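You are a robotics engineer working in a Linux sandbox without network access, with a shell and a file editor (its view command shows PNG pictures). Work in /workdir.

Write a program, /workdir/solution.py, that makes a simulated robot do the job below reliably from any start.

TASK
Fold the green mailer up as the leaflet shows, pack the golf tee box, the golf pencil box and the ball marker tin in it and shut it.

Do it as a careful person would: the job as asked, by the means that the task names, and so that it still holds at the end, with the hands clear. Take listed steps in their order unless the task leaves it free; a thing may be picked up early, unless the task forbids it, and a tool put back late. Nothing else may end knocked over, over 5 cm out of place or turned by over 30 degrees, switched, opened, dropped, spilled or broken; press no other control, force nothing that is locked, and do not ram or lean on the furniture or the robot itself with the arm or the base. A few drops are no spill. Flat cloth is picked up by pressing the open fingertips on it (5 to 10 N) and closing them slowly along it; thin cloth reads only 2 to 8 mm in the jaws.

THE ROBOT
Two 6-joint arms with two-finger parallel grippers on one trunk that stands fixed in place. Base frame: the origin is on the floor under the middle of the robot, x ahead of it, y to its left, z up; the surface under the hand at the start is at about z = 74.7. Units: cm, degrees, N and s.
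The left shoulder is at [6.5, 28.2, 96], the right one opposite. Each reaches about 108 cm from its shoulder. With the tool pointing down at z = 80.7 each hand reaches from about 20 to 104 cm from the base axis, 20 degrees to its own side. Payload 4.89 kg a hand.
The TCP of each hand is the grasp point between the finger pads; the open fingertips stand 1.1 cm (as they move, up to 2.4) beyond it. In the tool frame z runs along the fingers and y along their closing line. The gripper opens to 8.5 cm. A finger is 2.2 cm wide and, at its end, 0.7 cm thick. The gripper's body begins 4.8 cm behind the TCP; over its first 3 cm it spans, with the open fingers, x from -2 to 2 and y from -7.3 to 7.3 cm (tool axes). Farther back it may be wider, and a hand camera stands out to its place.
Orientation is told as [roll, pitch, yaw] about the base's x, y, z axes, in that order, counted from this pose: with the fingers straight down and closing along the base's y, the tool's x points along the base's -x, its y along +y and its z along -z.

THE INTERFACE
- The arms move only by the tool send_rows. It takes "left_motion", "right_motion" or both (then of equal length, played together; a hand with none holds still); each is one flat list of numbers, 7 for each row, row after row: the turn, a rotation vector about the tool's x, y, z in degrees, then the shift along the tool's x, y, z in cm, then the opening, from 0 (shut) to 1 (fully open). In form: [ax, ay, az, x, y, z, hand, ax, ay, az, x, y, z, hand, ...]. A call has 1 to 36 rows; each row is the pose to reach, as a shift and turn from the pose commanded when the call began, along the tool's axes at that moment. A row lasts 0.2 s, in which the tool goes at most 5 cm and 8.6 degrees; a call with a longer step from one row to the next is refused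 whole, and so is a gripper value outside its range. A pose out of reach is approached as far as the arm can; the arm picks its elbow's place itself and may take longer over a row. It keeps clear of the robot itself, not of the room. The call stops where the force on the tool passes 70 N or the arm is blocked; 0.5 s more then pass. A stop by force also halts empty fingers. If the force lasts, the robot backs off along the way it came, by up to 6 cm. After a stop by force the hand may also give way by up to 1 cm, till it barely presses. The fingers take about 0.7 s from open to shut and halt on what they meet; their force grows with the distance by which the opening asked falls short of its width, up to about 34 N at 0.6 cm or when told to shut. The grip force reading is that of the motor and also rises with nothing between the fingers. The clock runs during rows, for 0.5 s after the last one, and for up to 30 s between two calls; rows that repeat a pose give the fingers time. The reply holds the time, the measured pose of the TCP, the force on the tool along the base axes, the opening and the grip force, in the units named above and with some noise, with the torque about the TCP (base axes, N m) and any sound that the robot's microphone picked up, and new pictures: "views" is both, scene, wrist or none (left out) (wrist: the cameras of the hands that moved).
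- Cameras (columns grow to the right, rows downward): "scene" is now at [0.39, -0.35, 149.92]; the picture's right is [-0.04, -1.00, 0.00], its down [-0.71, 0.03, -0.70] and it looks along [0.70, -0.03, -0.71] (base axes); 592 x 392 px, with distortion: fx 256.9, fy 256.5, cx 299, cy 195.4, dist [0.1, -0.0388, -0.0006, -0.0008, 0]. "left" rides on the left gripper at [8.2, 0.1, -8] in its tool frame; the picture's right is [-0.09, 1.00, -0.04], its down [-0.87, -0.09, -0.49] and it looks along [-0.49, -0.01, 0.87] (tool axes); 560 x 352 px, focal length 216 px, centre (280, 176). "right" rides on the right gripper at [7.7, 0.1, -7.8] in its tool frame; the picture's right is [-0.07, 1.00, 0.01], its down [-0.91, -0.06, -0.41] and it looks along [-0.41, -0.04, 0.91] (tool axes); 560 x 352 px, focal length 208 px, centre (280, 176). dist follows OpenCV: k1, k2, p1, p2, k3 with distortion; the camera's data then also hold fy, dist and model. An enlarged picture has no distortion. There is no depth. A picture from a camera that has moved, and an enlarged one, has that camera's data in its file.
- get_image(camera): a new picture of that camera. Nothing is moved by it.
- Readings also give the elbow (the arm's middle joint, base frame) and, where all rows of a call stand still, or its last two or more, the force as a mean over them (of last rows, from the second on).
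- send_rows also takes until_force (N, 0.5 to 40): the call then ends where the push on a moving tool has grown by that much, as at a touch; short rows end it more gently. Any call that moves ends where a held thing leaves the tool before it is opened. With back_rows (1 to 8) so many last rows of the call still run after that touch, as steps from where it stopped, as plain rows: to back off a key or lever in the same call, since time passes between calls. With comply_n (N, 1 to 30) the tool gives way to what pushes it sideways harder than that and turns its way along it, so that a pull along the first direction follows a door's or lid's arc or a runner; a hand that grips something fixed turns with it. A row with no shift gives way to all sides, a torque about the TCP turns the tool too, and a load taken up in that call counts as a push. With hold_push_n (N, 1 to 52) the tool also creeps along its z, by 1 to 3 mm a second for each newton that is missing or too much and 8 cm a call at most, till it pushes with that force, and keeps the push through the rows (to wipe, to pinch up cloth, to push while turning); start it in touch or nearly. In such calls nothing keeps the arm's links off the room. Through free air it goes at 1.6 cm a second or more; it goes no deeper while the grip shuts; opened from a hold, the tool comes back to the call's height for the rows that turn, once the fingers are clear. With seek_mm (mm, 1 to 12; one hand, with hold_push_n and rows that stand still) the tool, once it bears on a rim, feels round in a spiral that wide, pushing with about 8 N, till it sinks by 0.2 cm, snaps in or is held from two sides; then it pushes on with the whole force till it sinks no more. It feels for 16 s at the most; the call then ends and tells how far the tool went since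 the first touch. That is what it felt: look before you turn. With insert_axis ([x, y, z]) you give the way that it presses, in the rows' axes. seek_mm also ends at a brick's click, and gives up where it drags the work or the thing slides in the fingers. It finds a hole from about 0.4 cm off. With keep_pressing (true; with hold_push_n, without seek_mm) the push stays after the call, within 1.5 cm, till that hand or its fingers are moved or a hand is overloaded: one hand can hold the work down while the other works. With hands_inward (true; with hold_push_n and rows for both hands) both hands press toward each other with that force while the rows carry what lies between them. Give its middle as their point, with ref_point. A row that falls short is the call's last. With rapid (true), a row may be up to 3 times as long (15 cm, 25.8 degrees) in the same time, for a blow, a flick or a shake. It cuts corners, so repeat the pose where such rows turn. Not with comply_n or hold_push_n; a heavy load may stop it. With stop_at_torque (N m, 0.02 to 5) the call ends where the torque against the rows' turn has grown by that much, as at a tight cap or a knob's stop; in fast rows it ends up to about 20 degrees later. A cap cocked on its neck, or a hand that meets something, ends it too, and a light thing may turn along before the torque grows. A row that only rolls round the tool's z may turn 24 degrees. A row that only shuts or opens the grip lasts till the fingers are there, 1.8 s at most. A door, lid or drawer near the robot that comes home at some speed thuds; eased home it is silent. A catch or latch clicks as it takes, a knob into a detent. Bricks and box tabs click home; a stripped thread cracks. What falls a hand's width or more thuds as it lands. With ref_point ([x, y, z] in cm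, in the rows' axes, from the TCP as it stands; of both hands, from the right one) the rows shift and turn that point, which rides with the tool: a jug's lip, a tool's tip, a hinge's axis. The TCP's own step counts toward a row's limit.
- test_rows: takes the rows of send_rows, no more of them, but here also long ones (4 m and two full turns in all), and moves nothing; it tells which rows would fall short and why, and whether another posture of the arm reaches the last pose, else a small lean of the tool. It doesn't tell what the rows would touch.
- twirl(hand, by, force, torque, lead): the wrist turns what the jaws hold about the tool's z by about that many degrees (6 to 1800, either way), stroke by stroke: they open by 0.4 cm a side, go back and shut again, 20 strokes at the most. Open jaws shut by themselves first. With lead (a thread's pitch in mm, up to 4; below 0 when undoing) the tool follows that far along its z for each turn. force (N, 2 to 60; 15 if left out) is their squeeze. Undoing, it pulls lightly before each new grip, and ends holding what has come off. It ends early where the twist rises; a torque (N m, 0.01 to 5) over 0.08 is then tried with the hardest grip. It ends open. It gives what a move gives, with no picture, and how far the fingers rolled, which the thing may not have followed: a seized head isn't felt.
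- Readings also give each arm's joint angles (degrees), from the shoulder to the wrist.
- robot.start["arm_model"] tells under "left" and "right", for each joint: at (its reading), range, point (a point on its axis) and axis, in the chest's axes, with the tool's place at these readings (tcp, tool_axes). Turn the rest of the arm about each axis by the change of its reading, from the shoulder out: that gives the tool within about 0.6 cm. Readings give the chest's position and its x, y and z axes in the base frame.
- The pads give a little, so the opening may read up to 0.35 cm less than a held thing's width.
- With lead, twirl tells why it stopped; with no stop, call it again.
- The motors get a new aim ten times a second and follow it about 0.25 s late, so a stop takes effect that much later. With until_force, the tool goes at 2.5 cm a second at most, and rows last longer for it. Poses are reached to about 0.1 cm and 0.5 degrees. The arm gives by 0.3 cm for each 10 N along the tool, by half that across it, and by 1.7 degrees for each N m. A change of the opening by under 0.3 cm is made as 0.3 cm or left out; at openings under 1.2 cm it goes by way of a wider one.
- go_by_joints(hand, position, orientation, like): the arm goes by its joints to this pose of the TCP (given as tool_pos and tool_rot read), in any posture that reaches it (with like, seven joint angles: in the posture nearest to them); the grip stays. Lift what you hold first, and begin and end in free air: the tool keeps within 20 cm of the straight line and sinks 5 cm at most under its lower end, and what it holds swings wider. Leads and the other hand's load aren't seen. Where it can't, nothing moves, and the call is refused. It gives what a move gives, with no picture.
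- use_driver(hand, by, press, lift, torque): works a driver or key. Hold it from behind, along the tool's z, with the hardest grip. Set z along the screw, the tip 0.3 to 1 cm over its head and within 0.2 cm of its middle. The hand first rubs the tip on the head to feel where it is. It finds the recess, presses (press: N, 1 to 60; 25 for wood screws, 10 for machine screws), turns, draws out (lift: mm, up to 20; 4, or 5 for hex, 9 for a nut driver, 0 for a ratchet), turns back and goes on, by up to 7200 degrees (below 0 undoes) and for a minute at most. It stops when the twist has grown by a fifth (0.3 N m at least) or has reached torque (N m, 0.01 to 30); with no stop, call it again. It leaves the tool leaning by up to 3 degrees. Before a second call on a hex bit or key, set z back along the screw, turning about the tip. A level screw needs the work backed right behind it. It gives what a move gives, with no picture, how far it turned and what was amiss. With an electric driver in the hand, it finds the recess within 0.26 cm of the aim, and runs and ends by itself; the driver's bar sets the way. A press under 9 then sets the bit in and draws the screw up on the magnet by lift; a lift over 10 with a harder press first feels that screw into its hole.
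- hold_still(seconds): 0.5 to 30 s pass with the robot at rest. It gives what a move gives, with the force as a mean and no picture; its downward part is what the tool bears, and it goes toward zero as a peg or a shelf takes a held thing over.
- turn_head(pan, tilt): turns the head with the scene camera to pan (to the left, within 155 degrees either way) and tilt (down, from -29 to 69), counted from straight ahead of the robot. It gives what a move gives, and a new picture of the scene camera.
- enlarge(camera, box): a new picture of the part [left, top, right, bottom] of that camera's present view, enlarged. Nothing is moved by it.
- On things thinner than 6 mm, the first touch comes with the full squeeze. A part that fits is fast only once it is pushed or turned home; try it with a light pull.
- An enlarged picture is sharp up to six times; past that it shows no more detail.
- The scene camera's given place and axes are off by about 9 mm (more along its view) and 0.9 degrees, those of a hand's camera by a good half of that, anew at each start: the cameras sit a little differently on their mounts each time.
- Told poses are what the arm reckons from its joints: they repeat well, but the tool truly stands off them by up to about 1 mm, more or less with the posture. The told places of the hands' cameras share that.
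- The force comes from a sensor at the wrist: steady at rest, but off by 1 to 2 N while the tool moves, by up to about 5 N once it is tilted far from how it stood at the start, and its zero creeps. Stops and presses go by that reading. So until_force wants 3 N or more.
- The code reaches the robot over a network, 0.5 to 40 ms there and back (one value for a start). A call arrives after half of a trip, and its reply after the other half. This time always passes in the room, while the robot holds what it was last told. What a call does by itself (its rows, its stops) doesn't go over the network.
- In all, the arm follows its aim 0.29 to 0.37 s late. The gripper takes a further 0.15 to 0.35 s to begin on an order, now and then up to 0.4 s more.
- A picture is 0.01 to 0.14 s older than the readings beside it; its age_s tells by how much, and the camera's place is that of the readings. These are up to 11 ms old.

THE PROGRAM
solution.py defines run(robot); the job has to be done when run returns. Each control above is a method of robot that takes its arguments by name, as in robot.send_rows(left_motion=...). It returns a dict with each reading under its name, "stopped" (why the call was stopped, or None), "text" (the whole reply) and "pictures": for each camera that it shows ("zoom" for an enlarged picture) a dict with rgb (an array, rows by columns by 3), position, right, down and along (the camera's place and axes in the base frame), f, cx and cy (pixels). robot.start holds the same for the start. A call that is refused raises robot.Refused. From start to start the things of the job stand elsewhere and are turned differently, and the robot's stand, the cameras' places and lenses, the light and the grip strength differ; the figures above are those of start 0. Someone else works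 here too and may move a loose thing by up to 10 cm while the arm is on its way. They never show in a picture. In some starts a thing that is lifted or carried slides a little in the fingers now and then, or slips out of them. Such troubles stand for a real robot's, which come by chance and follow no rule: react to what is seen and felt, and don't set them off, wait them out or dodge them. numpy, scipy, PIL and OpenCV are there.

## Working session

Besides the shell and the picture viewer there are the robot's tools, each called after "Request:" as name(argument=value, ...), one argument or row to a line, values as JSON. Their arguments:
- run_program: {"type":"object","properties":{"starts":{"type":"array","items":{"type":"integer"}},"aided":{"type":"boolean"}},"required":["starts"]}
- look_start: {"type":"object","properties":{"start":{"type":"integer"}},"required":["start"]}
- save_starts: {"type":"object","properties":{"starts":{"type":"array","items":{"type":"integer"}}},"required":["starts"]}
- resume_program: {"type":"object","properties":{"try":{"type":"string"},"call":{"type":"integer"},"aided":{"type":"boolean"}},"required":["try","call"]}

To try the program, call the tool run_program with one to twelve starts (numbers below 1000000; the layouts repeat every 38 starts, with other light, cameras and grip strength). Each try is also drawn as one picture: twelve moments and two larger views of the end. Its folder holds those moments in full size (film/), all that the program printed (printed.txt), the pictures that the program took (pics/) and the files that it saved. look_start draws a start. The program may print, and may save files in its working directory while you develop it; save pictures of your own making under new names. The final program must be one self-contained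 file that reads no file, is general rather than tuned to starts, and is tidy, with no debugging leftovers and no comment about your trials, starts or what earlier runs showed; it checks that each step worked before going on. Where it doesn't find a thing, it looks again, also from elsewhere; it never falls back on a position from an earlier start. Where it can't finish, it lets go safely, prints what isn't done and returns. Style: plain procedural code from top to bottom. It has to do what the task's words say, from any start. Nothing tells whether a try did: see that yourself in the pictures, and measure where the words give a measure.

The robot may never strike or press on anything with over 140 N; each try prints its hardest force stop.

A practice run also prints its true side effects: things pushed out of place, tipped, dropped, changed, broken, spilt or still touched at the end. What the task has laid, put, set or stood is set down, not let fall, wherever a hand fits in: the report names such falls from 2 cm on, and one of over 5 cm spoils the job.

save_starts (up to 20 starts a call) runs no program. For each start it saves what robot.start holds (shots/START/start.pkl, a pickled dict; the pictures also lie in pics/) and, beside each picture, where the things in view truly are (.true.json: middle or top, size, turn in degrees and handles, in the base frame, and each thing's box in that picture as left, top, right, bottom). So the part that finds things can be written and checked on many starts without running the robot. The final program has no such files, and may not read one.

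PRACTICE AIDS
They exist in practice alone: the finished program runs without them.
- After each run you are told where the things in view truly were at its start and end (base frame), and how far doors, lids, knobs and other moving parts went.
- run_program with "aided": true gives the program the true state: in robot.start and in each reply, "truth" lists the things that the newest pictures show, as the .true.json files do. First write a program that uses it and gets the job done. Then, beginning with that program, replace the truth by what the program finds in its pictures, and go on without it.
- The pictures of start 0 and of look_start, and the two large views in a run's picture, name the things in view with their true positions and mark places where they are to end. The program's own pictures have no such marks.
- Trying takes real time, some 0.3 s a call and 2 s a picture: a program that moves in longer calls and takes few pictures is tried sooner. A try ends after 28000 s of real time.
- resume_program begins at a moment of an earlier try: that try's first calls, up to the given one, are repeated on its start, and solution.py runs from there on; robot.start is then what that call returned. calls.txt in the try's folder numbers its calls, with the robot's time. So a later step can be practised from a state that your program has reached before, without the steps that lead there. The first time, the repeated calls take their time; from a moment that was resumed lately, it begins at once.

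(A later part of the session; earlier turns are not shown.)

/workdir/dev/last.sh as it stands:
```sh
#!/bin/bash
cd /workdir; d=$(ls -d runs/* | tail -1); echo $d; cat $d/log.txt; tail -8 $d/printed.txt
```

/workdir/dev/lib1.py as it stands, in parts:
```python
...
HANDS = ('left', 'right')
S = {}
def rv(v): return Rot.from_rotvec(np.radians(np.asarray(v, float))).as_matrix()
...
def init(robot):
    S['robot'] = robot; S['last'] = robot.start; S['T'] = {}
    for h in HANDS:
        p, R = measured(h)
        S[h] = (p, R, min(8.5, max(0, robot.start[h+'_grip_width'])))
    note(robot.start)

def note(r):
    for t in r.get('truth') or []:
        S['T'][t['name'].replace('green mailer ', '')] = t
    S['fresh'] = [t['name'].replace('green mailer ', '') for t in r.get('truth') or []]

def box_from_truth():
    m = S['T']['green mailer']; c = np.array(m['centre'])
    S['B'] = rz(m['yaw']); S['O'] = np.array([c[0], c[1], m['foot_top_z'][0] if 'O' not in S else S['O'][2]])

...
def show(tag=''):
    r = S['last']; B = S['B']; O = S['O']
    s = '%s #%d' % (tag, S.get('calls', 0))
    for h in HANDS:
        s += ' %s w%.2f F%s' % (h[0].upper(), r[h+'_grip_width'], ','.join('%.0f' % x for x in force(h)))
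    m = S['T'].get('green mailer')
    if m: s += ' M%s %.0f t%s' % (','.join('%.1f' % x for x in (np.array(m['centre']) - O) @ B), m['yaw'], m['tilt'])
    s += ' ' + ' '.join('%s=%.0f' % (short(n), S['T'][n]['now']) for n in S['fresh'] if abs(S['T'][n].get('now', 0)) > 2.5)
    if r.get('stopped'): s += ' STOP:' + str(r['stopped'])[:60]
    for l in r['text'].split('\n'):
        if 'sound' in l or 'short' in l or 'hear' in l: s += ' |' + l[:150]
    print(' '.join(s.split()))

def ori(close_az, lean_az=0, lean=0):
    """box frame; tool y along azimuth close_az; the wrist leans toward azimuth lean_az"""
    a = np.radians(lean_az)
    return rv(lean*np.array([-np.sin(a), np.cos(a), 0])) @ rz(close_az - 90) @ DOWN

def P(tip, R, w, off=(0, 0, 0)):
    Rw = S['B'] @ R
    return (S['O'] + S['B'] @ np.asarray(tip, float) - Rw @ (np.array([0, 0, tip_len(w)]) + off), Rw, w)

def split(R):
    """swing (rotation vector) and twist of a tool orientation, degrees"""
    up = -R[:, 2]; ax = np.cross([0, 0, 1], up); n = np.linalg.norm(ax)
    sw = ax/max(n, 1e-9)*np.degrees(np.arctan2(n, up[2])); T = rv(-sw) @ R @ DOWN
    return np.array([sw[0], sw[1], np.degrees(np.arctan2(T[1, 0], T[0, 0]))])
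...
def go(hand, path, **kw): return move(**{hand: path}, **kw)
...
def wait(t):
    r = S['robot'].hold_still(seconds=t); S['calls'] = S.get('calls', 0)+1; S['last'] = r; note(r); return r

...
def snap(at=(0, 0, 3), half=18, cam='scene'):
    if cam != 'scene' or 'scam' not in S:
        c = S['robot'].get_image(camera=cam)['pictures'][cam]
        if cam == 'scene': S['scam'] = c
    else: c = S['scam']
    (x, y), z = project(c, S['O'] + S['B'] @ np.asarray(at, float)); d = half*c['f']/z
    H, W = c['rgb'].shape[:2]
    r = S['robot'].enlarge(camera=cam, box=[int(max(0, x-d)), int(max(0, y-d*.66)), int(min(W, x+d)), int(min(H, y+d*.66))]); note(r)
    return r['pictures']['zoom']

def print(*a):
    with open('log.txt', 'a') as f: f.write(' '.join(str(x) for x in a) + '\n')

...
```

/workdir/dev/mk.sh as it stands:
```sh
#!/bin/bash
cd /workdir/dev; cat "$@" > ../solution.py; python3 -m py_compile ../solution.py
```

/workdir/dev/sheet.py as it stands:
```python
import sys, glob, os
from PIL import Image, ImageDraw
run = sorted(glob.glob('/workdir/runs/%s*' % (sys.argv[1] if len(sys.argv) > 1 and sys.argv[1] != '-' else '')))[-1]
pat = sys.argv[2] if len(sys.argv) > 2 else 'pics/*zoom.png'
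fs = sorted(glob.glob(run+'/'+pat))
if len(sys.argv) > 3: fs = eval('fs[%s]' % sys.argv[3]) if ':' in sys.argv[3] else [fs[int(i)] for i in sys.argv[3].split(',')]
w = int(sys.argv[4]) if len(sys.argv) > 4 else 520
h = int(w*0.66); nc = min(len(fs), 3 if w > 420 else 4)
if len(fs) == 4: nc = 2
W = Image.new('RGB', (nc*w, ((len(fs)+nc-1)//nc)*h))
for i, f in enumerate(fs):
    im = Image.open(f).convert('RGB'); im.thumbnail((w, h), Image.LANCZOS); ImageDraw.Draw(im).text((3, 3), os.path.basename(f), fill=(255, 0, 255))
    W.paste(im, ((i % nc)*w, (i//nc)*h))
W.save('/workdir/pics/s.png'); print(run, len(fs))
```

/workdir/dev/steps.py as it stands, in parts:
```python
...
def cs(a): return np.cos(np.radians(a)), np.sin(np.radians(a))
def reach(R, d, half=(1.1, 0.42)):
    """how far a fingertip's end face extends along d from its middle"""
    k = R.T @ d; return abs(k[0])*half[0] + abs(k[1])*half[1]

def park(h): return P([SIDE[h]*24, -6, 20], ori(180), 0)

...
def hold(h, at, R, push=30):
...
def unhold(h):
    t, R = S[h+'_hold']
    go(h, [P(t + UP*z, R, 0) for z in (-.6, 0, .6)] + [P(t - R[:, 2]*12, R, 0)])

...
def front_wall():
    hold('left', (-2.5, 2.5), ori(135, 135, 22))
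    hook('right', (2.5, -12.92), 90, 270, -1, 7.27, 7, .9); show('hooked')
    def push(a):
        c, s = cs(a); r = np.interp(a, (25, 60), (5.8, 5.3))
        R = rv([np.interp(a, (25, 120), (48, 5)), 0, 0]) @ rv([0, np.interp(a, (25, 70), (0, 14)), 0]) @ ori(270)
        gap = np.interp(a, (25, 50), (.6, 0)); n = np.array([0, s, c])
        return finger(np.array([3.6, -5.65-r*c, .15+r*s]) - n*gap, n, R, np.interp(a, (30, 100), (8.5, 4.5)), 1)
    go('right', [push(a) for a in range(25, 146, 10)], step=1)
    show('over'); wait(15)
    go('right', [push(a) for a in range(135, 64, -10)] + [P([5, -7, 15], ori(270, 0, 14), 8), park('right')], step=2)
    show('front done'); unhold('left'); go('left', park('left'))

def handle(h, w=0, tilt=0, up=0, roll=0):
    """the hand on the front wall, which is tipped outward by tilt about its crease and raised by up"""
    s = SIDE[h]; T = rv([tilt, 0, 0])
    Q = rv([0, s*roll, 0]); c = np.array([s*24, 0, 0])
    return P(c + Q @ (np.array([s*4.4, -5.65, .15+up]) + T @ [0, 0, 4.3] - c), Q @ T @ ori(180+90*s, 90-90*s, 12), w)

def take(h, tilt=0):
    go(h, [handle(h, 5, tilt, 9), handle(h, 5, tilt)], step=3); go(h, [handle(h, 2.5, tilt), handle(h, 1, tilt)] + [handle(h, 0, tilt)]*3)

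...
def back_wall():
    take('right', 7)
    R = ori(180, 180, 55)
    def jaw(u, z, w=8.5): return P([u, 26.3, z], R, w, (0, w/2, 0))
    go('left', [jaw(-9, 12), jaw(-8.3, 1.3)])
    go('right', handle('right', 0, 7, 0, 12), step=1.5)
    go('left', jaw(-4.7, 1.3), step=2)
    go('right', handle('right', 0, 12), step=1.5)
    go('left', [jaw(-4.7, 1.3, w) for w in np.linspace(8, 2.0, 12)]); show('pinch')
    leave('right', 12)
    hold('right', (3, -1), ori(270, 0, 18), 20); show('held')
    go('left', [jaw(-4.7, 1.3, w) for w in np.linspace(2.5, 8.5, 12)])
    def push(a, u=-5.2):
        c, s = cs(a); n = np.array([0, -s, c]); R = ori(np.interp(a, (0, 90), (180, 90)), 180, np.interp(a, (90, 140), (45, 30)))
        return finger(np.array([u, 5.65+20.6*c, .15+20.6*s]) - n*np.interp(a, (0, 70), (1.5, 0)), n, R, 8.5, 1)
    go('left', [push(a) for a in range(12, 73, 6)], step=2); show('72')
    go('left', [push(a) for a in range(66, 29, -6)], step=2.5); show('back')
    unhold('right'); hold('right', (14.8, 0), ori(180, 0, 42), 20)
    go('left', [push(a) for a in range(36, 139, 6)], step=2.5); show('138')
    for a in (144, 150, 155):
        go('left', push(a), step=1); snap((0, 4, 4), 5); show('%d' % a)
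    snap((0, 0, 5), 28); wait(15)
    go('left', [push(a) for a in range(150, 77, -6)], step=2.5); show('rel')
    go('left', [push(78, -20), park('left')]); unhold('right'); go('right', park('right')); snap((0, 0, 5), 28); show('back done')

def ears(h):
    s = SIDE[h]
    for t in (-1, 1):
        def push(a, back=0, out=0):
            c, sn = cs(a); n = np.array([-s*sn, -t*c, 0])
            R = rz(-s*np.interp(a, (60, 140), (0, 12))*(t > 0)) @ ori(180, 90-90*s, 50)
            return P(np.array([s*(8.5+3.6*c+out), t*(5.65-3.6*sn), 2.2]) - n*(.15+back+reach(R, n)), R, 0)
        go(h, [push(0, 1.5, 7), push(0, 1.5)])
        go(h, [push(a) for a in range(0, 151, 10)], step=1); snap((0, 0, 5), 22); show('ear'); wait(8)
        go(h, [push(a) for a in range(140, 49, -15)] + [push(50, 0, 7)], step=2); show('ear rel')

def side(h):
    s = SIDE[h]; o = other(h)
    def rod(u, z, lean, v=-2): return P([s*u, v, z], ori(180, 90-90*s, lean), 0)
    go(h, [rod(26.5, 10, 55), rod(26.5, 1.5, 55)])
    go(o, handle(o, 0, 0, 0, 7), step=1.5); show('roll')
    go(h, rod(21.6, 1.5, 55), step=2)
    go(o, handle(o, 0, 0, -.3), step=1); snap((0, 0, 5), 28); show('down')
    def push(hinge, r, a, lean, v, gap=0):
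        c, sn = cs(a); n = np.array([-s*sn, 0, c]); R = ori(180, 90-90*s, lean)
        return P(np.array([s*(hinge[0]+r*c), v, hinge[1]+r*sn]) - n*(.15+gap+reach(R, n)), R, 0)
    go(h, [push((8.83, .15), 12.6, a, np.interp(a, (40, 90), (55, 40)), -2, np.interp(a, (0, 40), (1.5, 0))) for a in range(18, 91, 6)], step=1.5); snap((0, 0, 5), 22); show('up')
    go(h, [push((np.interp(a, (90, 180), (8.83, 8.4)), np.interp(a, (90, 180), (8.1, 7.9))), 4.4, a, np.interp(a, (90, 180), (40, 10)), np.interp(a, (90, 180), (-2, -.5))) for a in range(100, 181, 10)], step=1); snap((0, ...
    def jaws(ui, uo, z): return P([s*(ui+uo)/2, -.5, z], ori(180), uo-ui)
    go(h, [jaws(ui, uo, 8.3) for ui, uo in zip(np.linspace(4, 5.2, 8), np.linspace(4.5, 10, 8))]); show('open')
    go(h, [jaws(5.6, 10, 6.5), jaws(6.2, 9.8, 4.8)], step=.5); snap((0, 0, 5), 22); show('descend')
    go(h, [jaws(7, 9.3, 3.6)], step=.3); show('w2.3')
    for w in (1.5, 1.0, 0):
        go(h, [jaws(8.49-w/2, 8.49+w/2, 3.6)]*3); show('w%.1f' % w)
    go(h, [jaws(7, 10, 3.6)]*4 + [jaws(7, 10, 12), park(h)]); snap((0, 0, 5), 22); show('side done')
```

```bash
cd /workdir; dev/last.sh; python3 dev/sheet.py - 'pics/*zoom.png' 3:12 430
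```

```text
runs/021_start2
pinch #20 L w2.44 F-0,1,-2 R w0.32 F0,0,3 M-0.3,-0.1,0.9 -83 t5 TF=-4 FW=83
held #25 L w2.35 F-1,0,-2 R w0.00 F2,-2,22 M-0.4,-0.1,0.1 -84 t0 TF=-9 FW=80 BW=8
72 #27 L w8.53 F-0,2,-1 R w0.00 F3,0,21 M-0.4,0.0,0.1 -84 t0 TF=3 FW=80 BW=66 L=11
back #28 L w8.53 F-1,1,-2 R w0.00 F3,-1,21 M-0.4,0.0,0.1 -84 t0 FW=80 BW=31
  stop stopped in row 5 (right hand): the held thing left the tool; the commanded pose is now the
138 #35 L w8.53 F-0,1,-1 R w0.00 F2,4,20 M-0.2,-0.1,0.1 -85 t0 L=8 FW=80
144 #36 L w8.53 F-0,2,-0 R w0.00 F1,3,20 M-0.2,-0.1,0.1 -85 t0 L=12 FW=80
150 #37 L w8.53 F0,1,-0 R w0.00 F1,3,20 M-0.2,-0.1,0.1 -85 t0 RBE=-4 L=17 FW=80
155 #38 L w8.53 F1,3,1 R w0.00 F1,4,20 M-0.2,-0.1,0.1 -85 t0 RBE=-6 TF=4 FW=76 L=23
rel #40 L w8.53 F-0,-0,-1 R w0.00 F1,3,20 M-0.2,-0.1,0.1 -85 t0 L=11 BW=82 FW=76
back done #43 L w0.00 F0,0,1 R w0.00 F0,1,-1 M-0.2,-0.1,0.1 -85 t0
take #46 L w0.00 F-1,-0,0 R w0.29 F2,-1,9 M0.0,0.0,0.1 -85 t0 FW=90 BW=80 L=10
ear #48 L w0.00 F-1,1,-1 R w0.29 F1,-2,10 M0.0,0.0,0.1 -85 t0 LFE=151 FW=90 BW=80
ear rel #50 L w0.00 F0,0,-1 R w0.29 F2,-1,9 M0.0,0.0,0.1 -85 t0 FW=90 LFE=88 BW=80
ear #52 L w0.00 F-2,-1,-1 R w0.32 F1,-0,7 M0.2,0.1,0.1 -86 t0 LBE=133 LFE=88 FW=90 BW=73 LLW=79 L=8
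ear rel #54 L w0.00 F0,0,-1 R w0.29 F-1,0,7 M0.1,0.1,0.1 -85 t0 FW=90 LBE=78 LFE=88 BW=74 LLW=45
roll #56 L w0.00 F0,-0,-1 R w0.29 F0,1,1 M0.1,-0.1,2.5 -85 t9 FW=84 LFE=88 BW=74 L=8
down #58 L w0.00 F-0,0,-2 R w0.29 F1,-1,6 M0.0,0.0,0.2 -85 t0 LIW=5 FW=90 LWT=6 LOW=11 BW=74 LFE=88 LBE=78
up #59 L w0.00 F-2,0,-1 R w0.29 F1,0,7 M0.0,0.1,0.2 -85 t1 LIW=4 FW=90 LWT=5 LLW=83 LOW=86 LFE=89 LBE=87 BW=65
over #60 L w0.00 F-1,-1,3 R w0.32 F0,0,6 M0.1,0.2,0.1 -86 t0 LIW=20 LWT=64 FW=90 LOW=90 LFE=90 LBE=94 LLW=58 BW=62 L=9
open #61 L w4.84 F0,0,2 R w0.29 F1,0,7 M0.1,0.1,0.1 -85 t0 LIW=15 LWT=76 FW=90 LOW=80 LFE=89 LBE=84 LLW=58 BW=62 L=9
descend #62 L w4.29 F-17,-4,26 R w0.29 F6,1,5 M0.3,0.1,0.1 -85 t0 LWT=52 LIW=95 LOW=90 LFE=90 FW=90 LBE=92 LLW=58 BW=62
w2.3 #63 L w5.16 F-14,-4,23 R w0.29 F6,0,6 M0.3,0.1,0.1 -85 t0 LWT=48 LIW=106 LOW=90 LFE=90 FW=90 LBE=91 LLW=58 BW=62
w1.5 #64 L w5.13 F-7,-3,22 R w0.29 F6,0,6 M0.3,0.1,0.1 -85 t0 LWT=48 LIW=108 LOW=90 LFE=90 FW=90 LBE=90 LLW=58 BW=62
w1.0 #65 L w5.13 F-7,-3,22 R w0.29 F6,0,6 M0.3,0.1,0.1 -85 t0 LWT=46 LIW=109 LOW=90 LFE=90 FW=90 LBE=90 LLW=58 BW=63
w0.0 #66 L w5.13 F-6,-3,21 R w0.32 F6,0,6 M0.3,0.1,0.1 -85 t0 LWT=46 LIW=109 LOW=90 LFE=90 FW=90 LBE=91 LLW=58 BW=63
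  stop stopped in row 7 (left hand): the held thing left the tool; the commanded pose is now the 
side done #68 L w0.00 F0,0,0 R w0.29 F3,-0,6 M0.1,0.1,0.1 -85 t0 FW=90 LFE=88 BW=63 LIW=65 LOW=51 LBE=78 L=9
/workdir/runs/021_start2 9
```

View /workdir/pics/s.png

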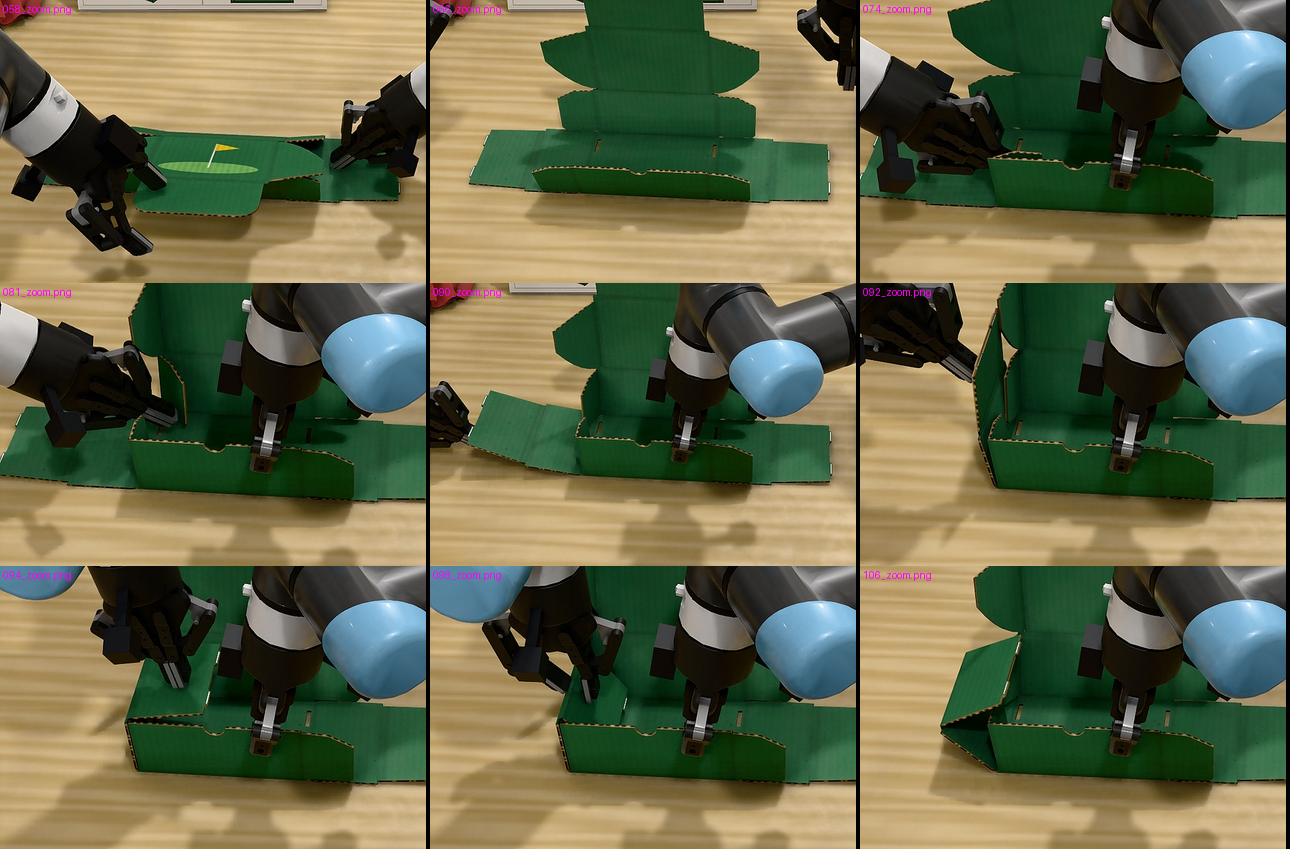

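```bash
cd /workdir; ls runs | tail -3; wc dev/lib1.py dev/steps.py; python3 dev/sheet.py 021 'pics/*zoom.png' 6,8,9,10 640
```

```text
019_start2
020_start2
021_start2
  130   830  6232 dev/lib1.py
  136  1135  7593 dev/steps.py
  266  1965 13825 total
/workdir/runs/021_start2 4
```

View /workdir/pics/s.png

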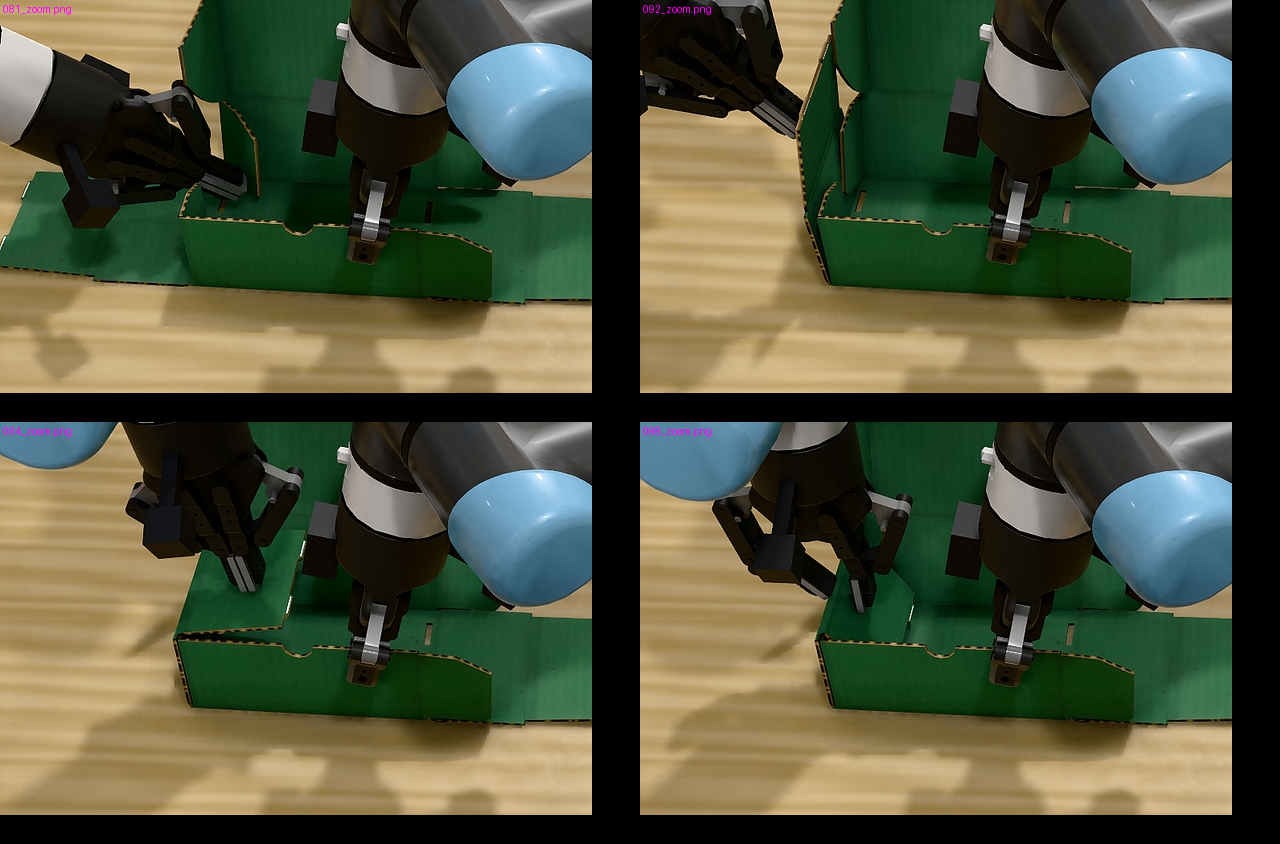

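```bash
cd /workdir/dev; python3 - <<'E'
s=open('steps.py').read()
s=s.replace("""    show('over'); wait(15)
    go('right', [push(a) for a in range(135""","""    go('right', push(155), step=.4); show('over'); wait(30); show('over')
    go('right', [push(a) for a in range(135""")
a=s.index("    go('left', [push(a) for a in range(66, 29, -6)]"); b=s.index('def ears')
s=s[:a]+'''    go('left', [push(a) for a in range(66, 23, -6)] + [push(24, -16)], step=2.5); show('back')
    unhold('right'); hold('right', (14.8, 0), ori(180, 0, 42), 25)
    def rod(a, r=20.6, u=-4.5, gap=0):
        c, s = cs(a); n = np.array([0, -s, c]); R = rv([-np.interp(a, (100, 130), (0, 12)), 0, 0]) @ ori(180, 180, np.interp(a, (90, 130), (55, 30)))
        return P(np.array([u, 5.65+r*c, .15+r*s]) - n*(.15+gap+reach(R, n)), R, 0)
    go('left', [rod(12, u=-11)]*3 + [rod(12)] + [rod(a) for a in range(20, 131, 10)] + [rod(130, 8, -3)], step=2.5); snap((0, 4, 4), 25); show('130')
    for a in (140, 148, 154):
        go('left', rod(a, 7, -3), step=.5); snap((0, 4, 4), 25); show('%d' % a)
    wait(30); wait(30)
    go('left', [rod(135, 7, -3), rod(125, 9, -3), rod(125)] + [rod(a) for a in range(115, 74, -10)], step=2.5); show('rel')
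    go('left', [rod(75, u=-20), park('left')]); unhold('right'); go('right', park('right')); snap((0, 0, 5), 28); show('back done')

'''+s[b:]
s=s.replace("ori(180, 90-90*s, 50)\n            return P(np.array([s*(8.5+3.6*c+out), t*(5.65-3.6*sn), 2.2])","ori(180, 90-90*s, 56); r = np.interp(a, (40, 90), (4.0, 3.6))\n            return P(np.array([s*(8.5+r*c+out), t*(5.65-r*sn), 1.8])")
s=s.replace("push(0, 1.5, 7), push(0, 1.5)","push(0, 2, 7), push(0, 2)")
a=s.index("    go(h, [jaws(ui, uo, 8.3)"); b=s.index("    for w in (1.5, 1.0, 0)")
s=s[:a]+'''    go(h, [jaws(4, uo, 8.2) for uo in np.linspace(4.5, 12, 10)] + [jaws(4, 12, 8.2)]*2); show('open')
    go(h, [jaws(4.2, 12, 6.6), jaws(4.2, 12, 6.6)] + [jaws(4.3, uo, 6.3) for uo in np.linspace(11.5, 9.1, 6)], step=.5); snap((0, 0, 5), 22); show('descend')
    go(h, [jaws(5.6, 9.1, 4.6)], step=.3); show('w3.5')
    go(h, [jaws(6.8, 9.1, 3.8)], step=.3); show('w2.3')
'''+s[b:]
s=s.replace("3.6)]*3); show('w%.1f' % w)","3.8)]*3); show('w%.1f' % w)").replace("jaws(7, 10, 3.6)]*4","jaws(7, 10, 3.8)]*4")
open('steps.py','w').write(s)
E
cat > r1.py <<'E'
def run(robot):
    init(robot); box_from_truth()
    front_wall(); box_from_truth()
    back_wall(); box_from_truth()
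    take('right', 5); go('right', handle('right', 0, 0, -.3)); show('take')
    ears('left'); side('left')
E
./mk.sh lib1.py steps.py r1.py
```

```text
(no output)
```

Request:
run_program(
  starts=[2],
  aided=true,
)

```text
start 2: the program ran to its end; ended at 269 s after 83 calls; force stops 0; side effects: gift front is still touched; picture: runs/022_start2/film.png
truly, at the start (base frame, cm): green mailer middle [65.8, 23.6, 75.0], turned -84.0 degrees; golf tee box middle [74.0, -23.8, 76.2], turned 24.0 degrees; green mailer inside top [66.2, 23.7, 75.2], turned -84.0 degrees; golf pencil box middle [77.2, -15.3, 76.0], turned -10.0 degrees; ball marker tin middle [74.9, -9.3, 76.2], turned 42.0 degrees; green mailer left front ear middle [55.5, 33.6, 75.0], turned to -0.0 degrees (shut 90.0, open 0.0); green mailer front wall middle [56.5, 22.7, 75.0], turned to 0.0 degrees (shut 90.0, open 0.0); green mailer left outer wall middle [64.5, 36.1, 75.0], turned to -0.0 degrees (shut 90.0, open 0.0); green mailer left wall top middle [64.1, 40.0, 75.0], turned to 0.0 degrees (shut 90.0, open 0.0); gift tray middle [75.8, -16.1, 75.4], turned 3.0 degrees; green mailer right front ear middle [57.8, 11.7, 75.0], turned to -0.0 degrees (shut 90.0, open 0.0); green mailer left inner wall middle [63.7, 43.9, 75.0], turned to 0.0 degrees (shut 90.0, open 0.0); green mailer left back ear middle [73.7, 35.5, 75.0], turned to 0.0 degrees (shut 90.0, open 0.0); green mailer back wall middle [75.0, 24.6, 75.0], turned to -0.0 degrees (shut 90.0, open 0.0); green mailer right outer wall middle [67.1, 11.2, 75.0], turned to -0.0 degrees (shut 90.0, open 0.0); green mailer right inner wall middle [67.9, 3.3, 75.0], turned to 0.0 degrees (shut 90.0, open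 0.0)
truly, at the end (base frame, cm): green mailer middle [66.2, 24.0, 75.0], turned -85.0 degrees; green mailer inside top [66.6, 24.0, 75.2], turned -85.0 degrees; golf pencil box middle [77.2, -15.3, 76.0], turned -10.0 degrees; ball marker tin middle [74.9, -9.3, 76.2], turned 42.0 degrees; green mailer front wall middle [60.5, 23.5, 78.6], turned to 89.7 degrees (shut 90.0, open 0.0); green mailer right front ear middle [61.0, 12.5, 78.5], turned to -12.5 degrees (shut 90.0, open 0.0); green mailer right outer wall middle [67.3, 11.5, 75.1], turned to 0.5 degrees (shut 90.0, open 0.0); green mailer back wall middle [72.3, 24.5, 78.6], turned to 81.4 degrees (shut 90.0, open 0.0); green mailer left front ear middle [62.3, 32.2, 78.5], turned to 88.5 degrees (shut 90.0, open 0.0); green mailer right back ear middle [74.1, 13.8, 78.4], turned to -18.9 degrees (shut 90.0, open 0.0); green mailer right wall top middle [67.6, 7.6, 75.1], turned to 1.2 degrees (shut 90.0, open 0.0); green mailer lid middle [73.6, 24.7, 87.7], turned to 0.8 degrees (shut 90.0, open 0.0); green mailer right lid wing middle [74.5, 14.3, 87.6], turned to 0.0 degrees (shut 90.0, open 0.0); green mailer left inner wall middle [65.3, 34.2, 83.1], turned to 60.9 degrees (shut 90.0, open 0.0); green mailer left back ear middle [69.1, 33.2, 78.9], turned to 80.8 degrees (shut 90.0, open 0.0); green mailer left outer wall middle [65.2, 35.1, 77.9], turned to 50.6 degrees (shut 90.0, open 0.0)
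truly, parts that move: green mailer left front ear turns from 90 (shut) to 0 (open) degrees: -0 at the start, -27.9 to 150.1 on the way, 88.5 at the end; green mailer front wall turns from 90 (shut) to 0 (open) degrees: 0 at the start, 0 to 146.6 on the way, 89.7 at the end; green mailer left outer wall turns from 90 (shut) to 0 (open) degrees: -0 at the start, -0.9 to 90.2 on the way, 50.6 at the end; green mailer left wall top turns from 90 (shut) to 0 (open) degrees: 0 at the start, 0 to 74.4 on the way, 69.4 at the end; green mailer right front ear turns from 90 (shut) to 0 (open) degrees: -0 at the start, -27.9 to -0 on the way, -12.5 at the end; green mailer left inner wall turns from 90 (shut) to 0 (open) degrees: 0 at the start, 0 to 110.7 on the way, 60.9 at the end; green mailer left back ear turns from 90 (shut) to 0 (open) degrees: 0 at the start, -40 to 140.6 on the way, 80.8 at the end; green mailer back wall turns from 90 (shut) to 0 (open) degrees: -0 at the start, -0 to 151 on the way, 81.4 at the end
```

```bash
cd /workdir; dev/last.sh; python3 dev/sheet.py - 'pics/*zoom.png' 0,3,6,9,10,11 430
```

```text
runs/022_start2
  hook z -0.15 d 0.24 f 7.9
hooked #9 L w0.00 F0,2,28 R w8.53 F1,-5,-1 M0.0,0.1,0.1 -83 t0 FW=15
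over #11 L w0.00 F1,3,27 R w4.67 F2,-9,10 M0.0,0.1,0.1 -83 t0 FW=144 RFE=-20 LFE=-20
over #12 L w0.00 F0,3,27 R w4.61 F1,-6,8 M0.0,0.1,0.1 -83 t0 FW=147 RFE=-28 LFE=-28
front done #13 L w0.00 F0,3,28 R w0.00 F-0,0,-0 M0.0,0.1,0.1 -83 t0 FW=88 LFE=-13 RFE=-13
pinch #22 L w2.41 F0,-0,-1 R w0.32 F-0,1,3 M-0.4,0.0,0.9 -83 t5 TF=-4 FW=83 RFE=-13 LFE=-13
held #26 L w2.32 F-1,1,-2 R w0.00 F3,-1,20 M-0.4,0.1,0.1 -84 t0 TF=-9 FW=84 RFE=-12 BW=8 LFE=-13
72 #28 L w8.53 F0,1,-1 R w0.00 F4,1,18 M-0.4,0.3,0.1 -85 t0 FW=84 RFE=-12 BW=67 L=11 LFE=-13
back #29 L w8.47 F0,-0,-2 R w0.00 F5,1,19 M-0.4,0.3,0.1 -85 t0 FW=84 RFE=-12 BW=25 LFE=-13
  stop stopped in row 4 (right hand): the held thing left the tool; the commanded pose is now the
130 #36 L w0.00 F-0,1,1 R w0.00 F2,-1,25 M-0.4,0.2,0.1 -86 t0 L=4 BW=131 RFE=-12 FW=83
140 #37 L w0.00 F0,1,5 R w0.00 F2,-0,24 M-0.4,0.2,0.1 -86 t0 L=5 RBE=-4 BW=139 FW=83 LBE=-4 RFE=-12
148 #38 L w0.00 F2,7,8 R w0.00 F2,0,25 M-0.4,0.2,0.1 -85 t0 RBE=-11 BW=143 L=11 FW=83 LBE=-11 RFE=-12
154 #39 L w0.00 F3,9,15 R w0.00 F2,0,25 M-0.4,0.2,0.1 -85 t0 BW=146 RBE=-19 L=10 FW=74 LBE=-19 RFE=-12
rel #42 L w0.00 F1,-0,-2 R w0.00 F2,-1,26 M-0.4,0.2,0.1 -85 t0 RBE=-21 RFE=-12 BW=91 FW=71
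back done #45 L w0.00 F-0,0,0 R w0.00 F-0,0,-0 M-0.4,0.2,0.1 -85 t0 LFE=-13 RFE=-12 RBE=-21
take #48 L w0.00 F0,0,0 R w0.29 F-1,-0,7 M0.1,-0.0,0.1 -85 t0 FW=90 RFE=-12 BW=88 RBE=-21 LFE=-13
ear #50 L w0.00 F-1,1,-1 R w0.29 F1,-0,7 M0.1,0.1,0.1 -85 t0 LFE=150 FW=90 RFE=-12 LBE=-21 BW=88
ear rel #52 L w0.00 F1,-0,-2 R w0.29 F2,1,7 M0.1,0.1,0.1 -85 t0 FW=90 RFE=-12 LFE=88 BW=88 RBE=-21
ear #54 L w0.00 F-1,-1,-0 R w0.32 F2,-0,6 M0.2,0.1,0.1 -86 t0 LBE=141 LFE=88 FW=90 RFE=-12 BW=87
ear rel #56 L w0.00 F2,0,-1 R w0.29 F0,1,6 M0.1,0.1,0.1 -85 t0 FW=90 RFE=-12 LBE=81 BW=80 LFE=88 RBE=-21
roll #58 L w0.00 F0,0,-1 R w0.29 F0,1,1 M0.1,-0.0,2.4 -85 t10 FW=83 RFE=-12 ROW=4 BW=80 LFE=88 RBE=-20
down #60 L w0.00 F0,0,-2 R w0.29 F1,-1,7 M0.0,0.1,0.2 -85 t0 LIW=5 FW=90 RFE=-12 LWT=6 LOW=11 BW=80 LFE=88 RBE=-19
up #61 L w0.00 F-1,0,-1 R w0.29 F-1,1,7 M0.0,0.1,0.1 -85 t0 LIW=6 FW=90 RFE=-12 LWT=7 LOW=84 LFE=89 LBE=88 BW=80 RBE=-19
over #62 L w0.00 F-1,-0,2 R w0.29 F0,1,7 M0.1,0.1,0.1 -85 t0 LIW=33 LWT=52 FW=90 RFE=-12 LOW=90 LFE=90 LBE=90 BW=80
open #63 L w8.03 F0,0,2 R w0.29 F1,0,8 M0.1,0.1,0.1 -85 t0 LWT=62 LIW=28 FW=90 LOW=85 LFE=89 RFE=-12 LBE=88 BW=80
descend #64 L w4.64 F-1,0,1 R w0.29 F1,1,6 M0.1,-0.0,0.1 -85 t0 LWT=68 LIW=42 LOW=89 LFE=89 FW=90 LBE=90 RFE=-12 BW=80
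w3.5 #65 L w3.39 F-0,0,5 R w0.29 F1,1,6 M0.1,-0.0,0.1 -85 t0 LWT=74 LIW=64 LOW=89 LFE=90 LBE=92 FW=90 RFE=-12 BW=80
w2.3 #66 L w2.29 F2,0,2 R w0.29 F1,0,6 M0.1,-0.0,0.1 -85 t0 LWT=72 LIW=88 LOW=89 LFE=89 LBE=89 FW=90 RFE=-12 BW=81
w1.5 #67 L w1.57 F4,0,-1 R w0.32 F-1,1,7 M-0.1,0.0,0.1 -85 t0 LWT=71 LIW=101 LOW=89 LFE=90 LBE=90 FW=90 RFE=-12 BW=81
w1.0 #68 L w1.07 F2,-0,0 R w0.29 F-2,-0,7 M-0.1,0.0,0.1 -85 t0 LWT=69 LIW=108 LOW=90 LFE=90 LBE=90 FW=90 RFE=-12 BW=81
w0.0 #69 L w0.93 F-0,0,0 R w0.29 F-1,-0,7 M0.0,0.0,0.1 -85 t0 LWT=69 LIW=111 LOW=90 LFE=90 LBE=90 FW=90 RFE=-12 BW=81
side done #70 L w0.00 F0,0,-0 R w0.29 F-0,1,7 M0.0,0.1,0.1 -85 t0 FW=90 RFE=-12 BW=81 LFE=88 RBE=-19 LIW=61 LBE=81
/workdir/runs/022_start2 6
```

View /workdir/pics/s.png

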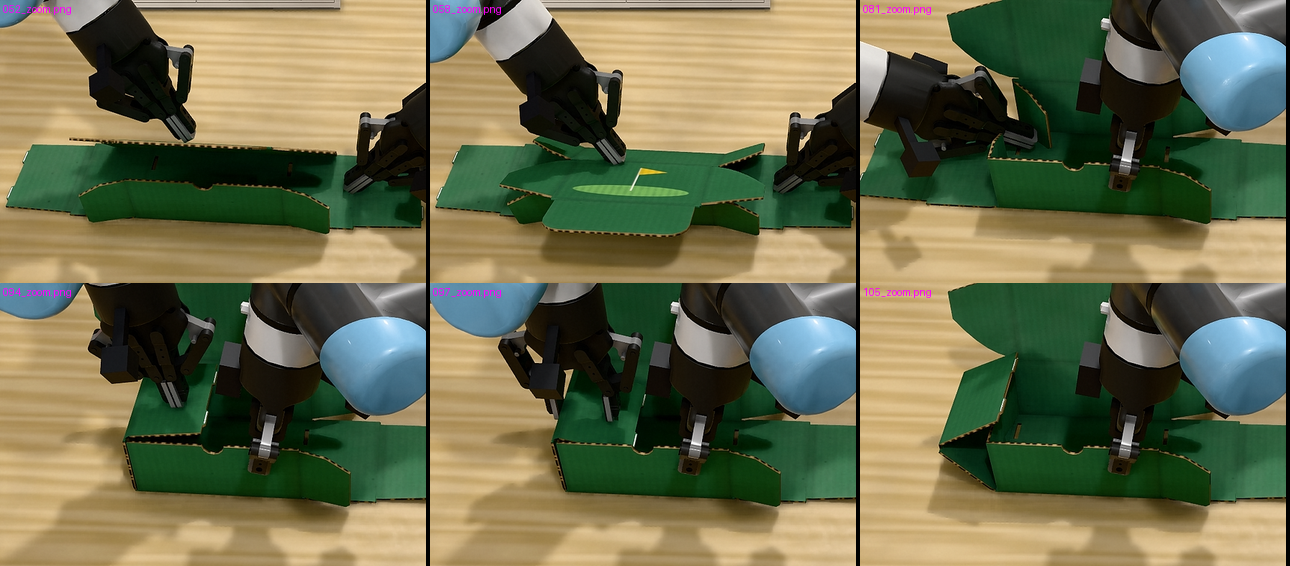

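```bash
cd /workdir/dev; sed -n 66,72p ../runs/022_start2/calls.txt; tail -3 ../runs/022_start2/calls.txt; cat > r1.py <<'E'
def run(robot):
    init(robot); box_from_truth(); S['O'][2] = 74.9
    for h in HANDS: S[h] = (*S[h][:2], 0)
    h = 'left'; s = -1
    def jaws(ui, uo, z): return P([s*(ui+uo)/2, -.5, z], ori(180), uo-ui)
    for z in (3.6, 3.3, 3.0, 2.7):
        go(h, jaws(8.49, 8.49, z), step=.2); show('z%.1f' % z); print(S['last']['text'].split('tilt')[-1][14:])
    go(h, [jaws(7, 10, 3.8)]*4 + [jaws(7, 10, 12), park(h)]); snap((0, 0, 5), 22); show('side done')
E
./mk.sh lib1.py steps.py r1.py
```

```text
66 242.8 s send_rows
67 243.9 s send_rows
68 245.1 s send_rows
69 245.1 s enlarge
70 248.9 s send_rows
71 248.9 s enlarge
72 251.3 s send_rows
81 265.5 s send_rows
82 269.1 s send_rows
83 269.1 s enlarge
```

Request:
resume_program(
  try="022_start2",
  call=81,
  aided=true,
)

```text
start 2: the program ran to its end; ended at 273 s after 7 calls; force stops 0; side effects: gift front is still touched; picture: runs/023_start2/film.png
truly, at the start (base frame, cm): green mailer middle [65.8, 23.6, 75.0], turned -84.0 degrees; golf tee box middle [74.0, -23.8, 76.2], turned 24.0 degrees; green mailer inside top [66.2, 23.7, 75.2], turned -84.0 degrees; golf pencil box middle [77.2, -15.3, 76.0], turned -10.0 degrees; ball marker tin middle [74.9, -9.3, 76.2], turned 42.0 degrees; green mailer left front ear middle [55.5, 33.6, 75.0], turned to -0.0 degrees (shut 90.0, open 0.0); green mailer front wall middle [56.5, 22.7, 75.0], turned to 0.0 degrees (shut 90.0, open 0.0); green mailer left outer wall middle [64.5, 36.1, 75.0], turned to -0.0 degrees (shut 90.0, open 0.0); green mailer left wall top middle [64.1, 40.0, 75.0], turned to 0.0 degrees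 (shut 90.0, open 0.0); gift tray middle [75.8, -16.1, 75.4], turned 3.0 degrees; green mailer right front ear middle [57.8, 11.7, 75.0], turned to -0.0 degrees (shut 90.0, open 0.0); green mailer left inner wall middle [63.7, 43.9, 75.0], turned to 0.0 degrees (shut 90.0, open 0.0); green mailer left back ear middle [73.7, 35.5, 75.0], turned to 0.0 degrees (shut 90.0, open 0.0); green mailer back wall middle [75.0, 24.6, 75.0], turned to -0.0 degrees (shut 90.0, open 0.0); green mailer right outer wall middle [67.1, 11.2, 75.0], turned to -0.0 degrees (shut 90.0, open 0.0); green mailer right inner wall middle [67.9, 3.3, 75.0], turned to 0.0 degrees (shut 90.0, open 0.0)
truly, at the end (base frame, cm): green mailer middle [66.2, 24.0, 75.0], turned -85.0 degrees; green mailer inside top [66.6, 24.0, 75.2], turned -85.0 degrees; golf pencil box middle [77.2, -15.3, 76.0], turned -10.0 degrees; ball marker tin middle [74.9, -9.3, 76.2], turned 42.0 degrees; green mailer front wall middle [60.5, 23.5, 78.6], turned to 89.7 degrees (shut 90.0, open 0.0); green mailer right front ear middle [61.0, 12.5, 78.5], turned to -12.5 degrees (shut 90.0, open 0.0); green mailer right outer wall middle [67.3, 11.5, 75.1], turned to 0.5 degrees (shut 90.0, open 0.0); green mailer back wall middle [72.3, 24.5, 78.7], turned to 82.0 degrees (shut 90.0, open 0.0); green mailer left front ear middle [62.3, 32.2, 78.5], turned to 88.5 degrees (shut 90.0, open 0.0); green mailer right back ear middle [74.1, 13.8, 78.4], turned to -18.9 degrees (shut 90.0, open 0.0); green mailer right wall top middle [67.6, 7.6, 75.1], turned to 1.2 degrees (shut 90.0, open 0.0); green mailer lid middle [73.5, 24.6, 87.7], turned to 0.8 degrees (shut 90.0, open 0.0); green mailer right lid wing middle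 [74.4, 14.3, 87.7], turned to 0.0 degrees (shut 90.0, open 0.0); green mailer left inner wall middle [65.3, 34.1, 82.8], turned to 65.0 degrees (shut 90.0, open 0.0); green mailer left back ear middle [69.0, 33.2, 78.9], turned to 80.8 degrees (shut 90.0, open 0.0); green mailer left outer wall middle [65.2, 35.1, 77.9], turned to 51.0 degrees (shut 90.0, open 0.0)
truly, parts that move: green mailer left front ear turns from 90 (shut) to 0 (open) degrees: -0 at the start, -27.9 to 150.1 on the way, 88.5 at the end; green mailer front wall turns from 90 (shut) to 0 (open) degrees: 0 at the start, 0 to 146.6 on the way, 89.7 at the end; green mailer left outer wall turns from 90 (shut) to 0 (open) degrees: -0 at the start, -0.9 to 90.2 on the way, 51 at the end; green mailer left wall top turns from 90 (shut) to 0 (open) degrees: 0 at the start, 0 to 74.4 on the way, 69.2 at the end; green mailer right front ear turns from 90 (shut) to 0 (open) degrees: -0 at the start, -27.9 to -0 on the way, -12.5 at the end; green mailer left inner wall turns from 90 (shut) to 0 (open) degrees: 0 at the start, 0 to 110.9 on the way, 65 at the end; green mailer left back ear turns from 90 (shut) to 0 (open) degrees: 0 at the start, -40 to 140.6 on the way, 80.8 at the end; green mailer back wall turns from 90 (shut) to 0 (open) degrees: -0 at the start, -0 to 151 on the way, 82 at the end
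```

```bash
cd /workdir; dev/last.sh
```

```text
runs/023_start2
z3.6 #1 L w0.93 F-1,-2,2 R w0.29 F0,1,7 M0.1,0.1,0.1 -85 t0 LWT=69 LIW=111 LOW=90 LFE=90 LBE=90 FW=90 RFE=-12 BW=82

z3.3 #2 L w0.93 F-1,-3,9 R w0.29 F0,1,6 M0.1,0.1,0.1 -85 t0 LWT=69 LIW=111 LOW=90 LFE=90 LBE=90 FW=90 RFE=-12 BW=82

z3.0 #3 L w0.93 F-1,-4,16 R w0.29 F0,1,6 M0.1,0.1,0.1 -85 t0 LWT=69 LIW=111 LOW=90 LFE=90 LBE=90 FW=90 RFE=-12 BW=82

z2.7 #4 L w0.93 F-2,-6,23 R w0.29 F0,1,6 M0.1,0.1,0.1 -85 t0 LWT=69 LIW=111 LOW=90 LFE=90 LBE=90 FW=90 RFE=-12 BW=82

side done #5 L w0.00 F0,-0,0 R w0.29 F-1,0,6 M0.0,0.1,0.1 -85 t0 FW=90 RFE=-12 BW=82 LFE=88 RBE=-19 LIW=65 LBE=81
```

```bash
cd /workdir/dev; sed -i 's/(3.6, 3.3, 3.0, 2.7)/(2.6, 2.2, 1.8, 1.4)/; s/; print(S\[.last.\]\[.text.\].*$//' r1.py; python3 - <<'E'
s=open('lib1.py').read()
s=s.replace("        c = S['robot'].get_image(camera=cam)['pictures'][cam]","        c = S['robot'].get_image(camera=cam)['pictures'][cam]; S['calls'] = S.get('calls', 0)+1").replace("]); note(r)\n    return r['pictures']['zoom']","]); note(r); S['calls'] = S.get('calls', 0)+1\n    return r['pictures']['zoom']")
s=s.replace("        if 'sound' in l or 'short' in l or 'hear' in l: s += ' |' + l[:150]\n","        if 'short' in l: s += ' |' + l[:150]\n")
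s=s.replace("def note(r):\n","def note(r):\n    for l in r.get('text', '').split('\\n'):\n        if 'sound' in l or 'hear' in l or 'click' in l or 'thud' in l: print('  >>', l[:150], r.get('sound'))\n")
open('lib1.py','w').write(s)
E
./mk.sh lib1.py steps.py r1.py
```

```text
(no output)
```

Request:
resume_program(
  try="022_start2",
  call=81,
  aided=true,
)

```text
start 2: the program ran to its end; ended at 273 s after 7 calls; force stops 0; side effects: gift front is still touched; picture: runs/024_start2/film.png
truly, at the start (base frame, cm): green mailer middle [65.8, 23.6, 75.0], turned -84.0 degrees; golf tee box middle [74.0, -23.8, 76.2], turned 24.0 degrees; green mailer inside top [66.2, 23.7, 75.2], turned -84.0 degrees; golf pencil box middle [77.2, -15.3, 76.0], turned -10.0 degrees; ball marker tin middle [74.9, -9.3, 76.2], turned 42.0 degrees; green mailer left front ear middle [55.5, 33.6, 75.0], turned to -0.0 degrees (shut 90.0, open 0.0); green mailer front wall middle [56.5, 22.7, 75.0], turned to 0.0 degrees (shut 90.0, open 0.0); green mailer left outer wall middle [64.5, 36.1, 75.0], turned to -0.0 degrees (shut 90.0, open 0.0); green mailer left wall top middle [64.1, 40.0, 75.0], turned to 0.0 degrees (shut 90.0, open 0.0); gift tray middle [75.8, -16.1, 75.4], turned 3.0 degrees; green mailer right front ear middle [57.8, 11.7, 75.0], turned to -0.0 degrees (shut 90.0, open 0.0); green mailer left inner wall middle [63.7, 43.9, 75.0], turned to 0.0 degrees (shut 90.0, open 0.0); green mailer left back ear middle [73.7, 35.5, 75.0], turned to 0.0 degrees (shut 90.0, open 0.0); green mailer back wall middle [75.0, 24.6, 75.0], turned to -0.0 degrees (shut 90.0, open 0.0); green mailer right outer wall middle [67.1, 11.2, 75.0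], turned to -0.0 degrees (shut 90.0, open 0.0); green mailer right inner wall middle [67.9, 3.3, 75.0], turned to 0.0 degrees (shut 90.0, open 0.0)
truly, at the end (base frame, cm): green mailer middle [66.2, 24.0, 75.0], turned -85.0 degrees; green mailer inside top [66.6, 24.0, 75.2], turned -85.0 degrees; golf pencil box middle [77.2, -15.3, 76.0], turned -10.0 degrees; ball marker tin middle [74.9, -9.3, 76.2], turned 42.0 degrees; green mailer front wall middle [60.5, 23.5, 78.6], turned to 89.8 degrees (shut 90.0, open 0.0); green mailer right front ear middle [60.9, 12.5, 78.5], turned to -12.5 degrees (shut 90.0, open 0.0); green mailer right outer wall middle [67.3, 11.5, 75.1], turned to 0.6 degrees (shut 90.0, open 0.0); green mailer back wall middle [72.3, 24.5, 78.7], turned to 82.3 degrees (shut 90.0, open 0.0); green mailer left front ear middle [62.3, 32.2, 78.5], turned to 89.5 degrees (shut 90.0, open 0.0); green mailer right back ear middle [74.0, 13.7, 78.4], turned to -18.9 degrees (shut 90.0, open 0.0); green mailer left inner wall middle [65.4, 32.1, 78.9], turned to 108.2 degrees (shut 90.0, open 0.0); green mailer right wall top middle [67.6, 7.5, 75.1], turned to 1.2 degrees (shut 90.0, open 0.0); green mailer left wall top middle [65.4, 32.4, 82.4], turned to 71.0 degrees (shut 90.0, open 0.0); green mailer lid middle [73.4, 24.6, 87.7], turned to 0.8 degrees (shut 90.0, open 0.0); green mailer left outer wall middle [65.4, 32.8, 78.7], turned to 89.9 degrees (shut 90.0, open 0.0); green mailer left back ear middle [69.0, 32.8, 78.8], turned to 89.5 degrees (shut 90.0, open 0.0)
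truly, parts that move: green mailer left front ear turns from 90 (shut) to 0 (open) degrees: -0 at the start, -0 to 89.9 on the way, 89.5 at the end; green mailer front wall turns from 90 (shut) to 0 (open) degrees: 0 at the start, 0 to 89.8 on the way, 89.8 at the end; green mailer left outer wall turns from 90 (shut) to 0 (open) degrees: -0 at the start, -0 to 90.3 on the way, 89.9 at the end; green mailer left wall top turns from 90 (shut) to 0 (open) degrees: 0 at the start, 0 to 72.7 on the way, 71 at the end; green mailer right front ear turns from 90 (shut) to 0 (open) degrees: -0 at the start, -12.5 to -0 on the way, -12.5 at the end; green mailer left inner wall turns from 90 (shut) to 0 (open) degrees: 0 at the start, 0 to 110.7 on the way, 108.2 at the end; green mailer left back ear turns from 90 (shut) to 0 (open) degrees: 0 at the start, 0 to 89.9 on the way, 89.5 at the end; green mailer back wall turns from 90 (shut) to 0 (open) degrees: -0 at the start, -0 to 82.3 on the way, 82.3 at the end
```

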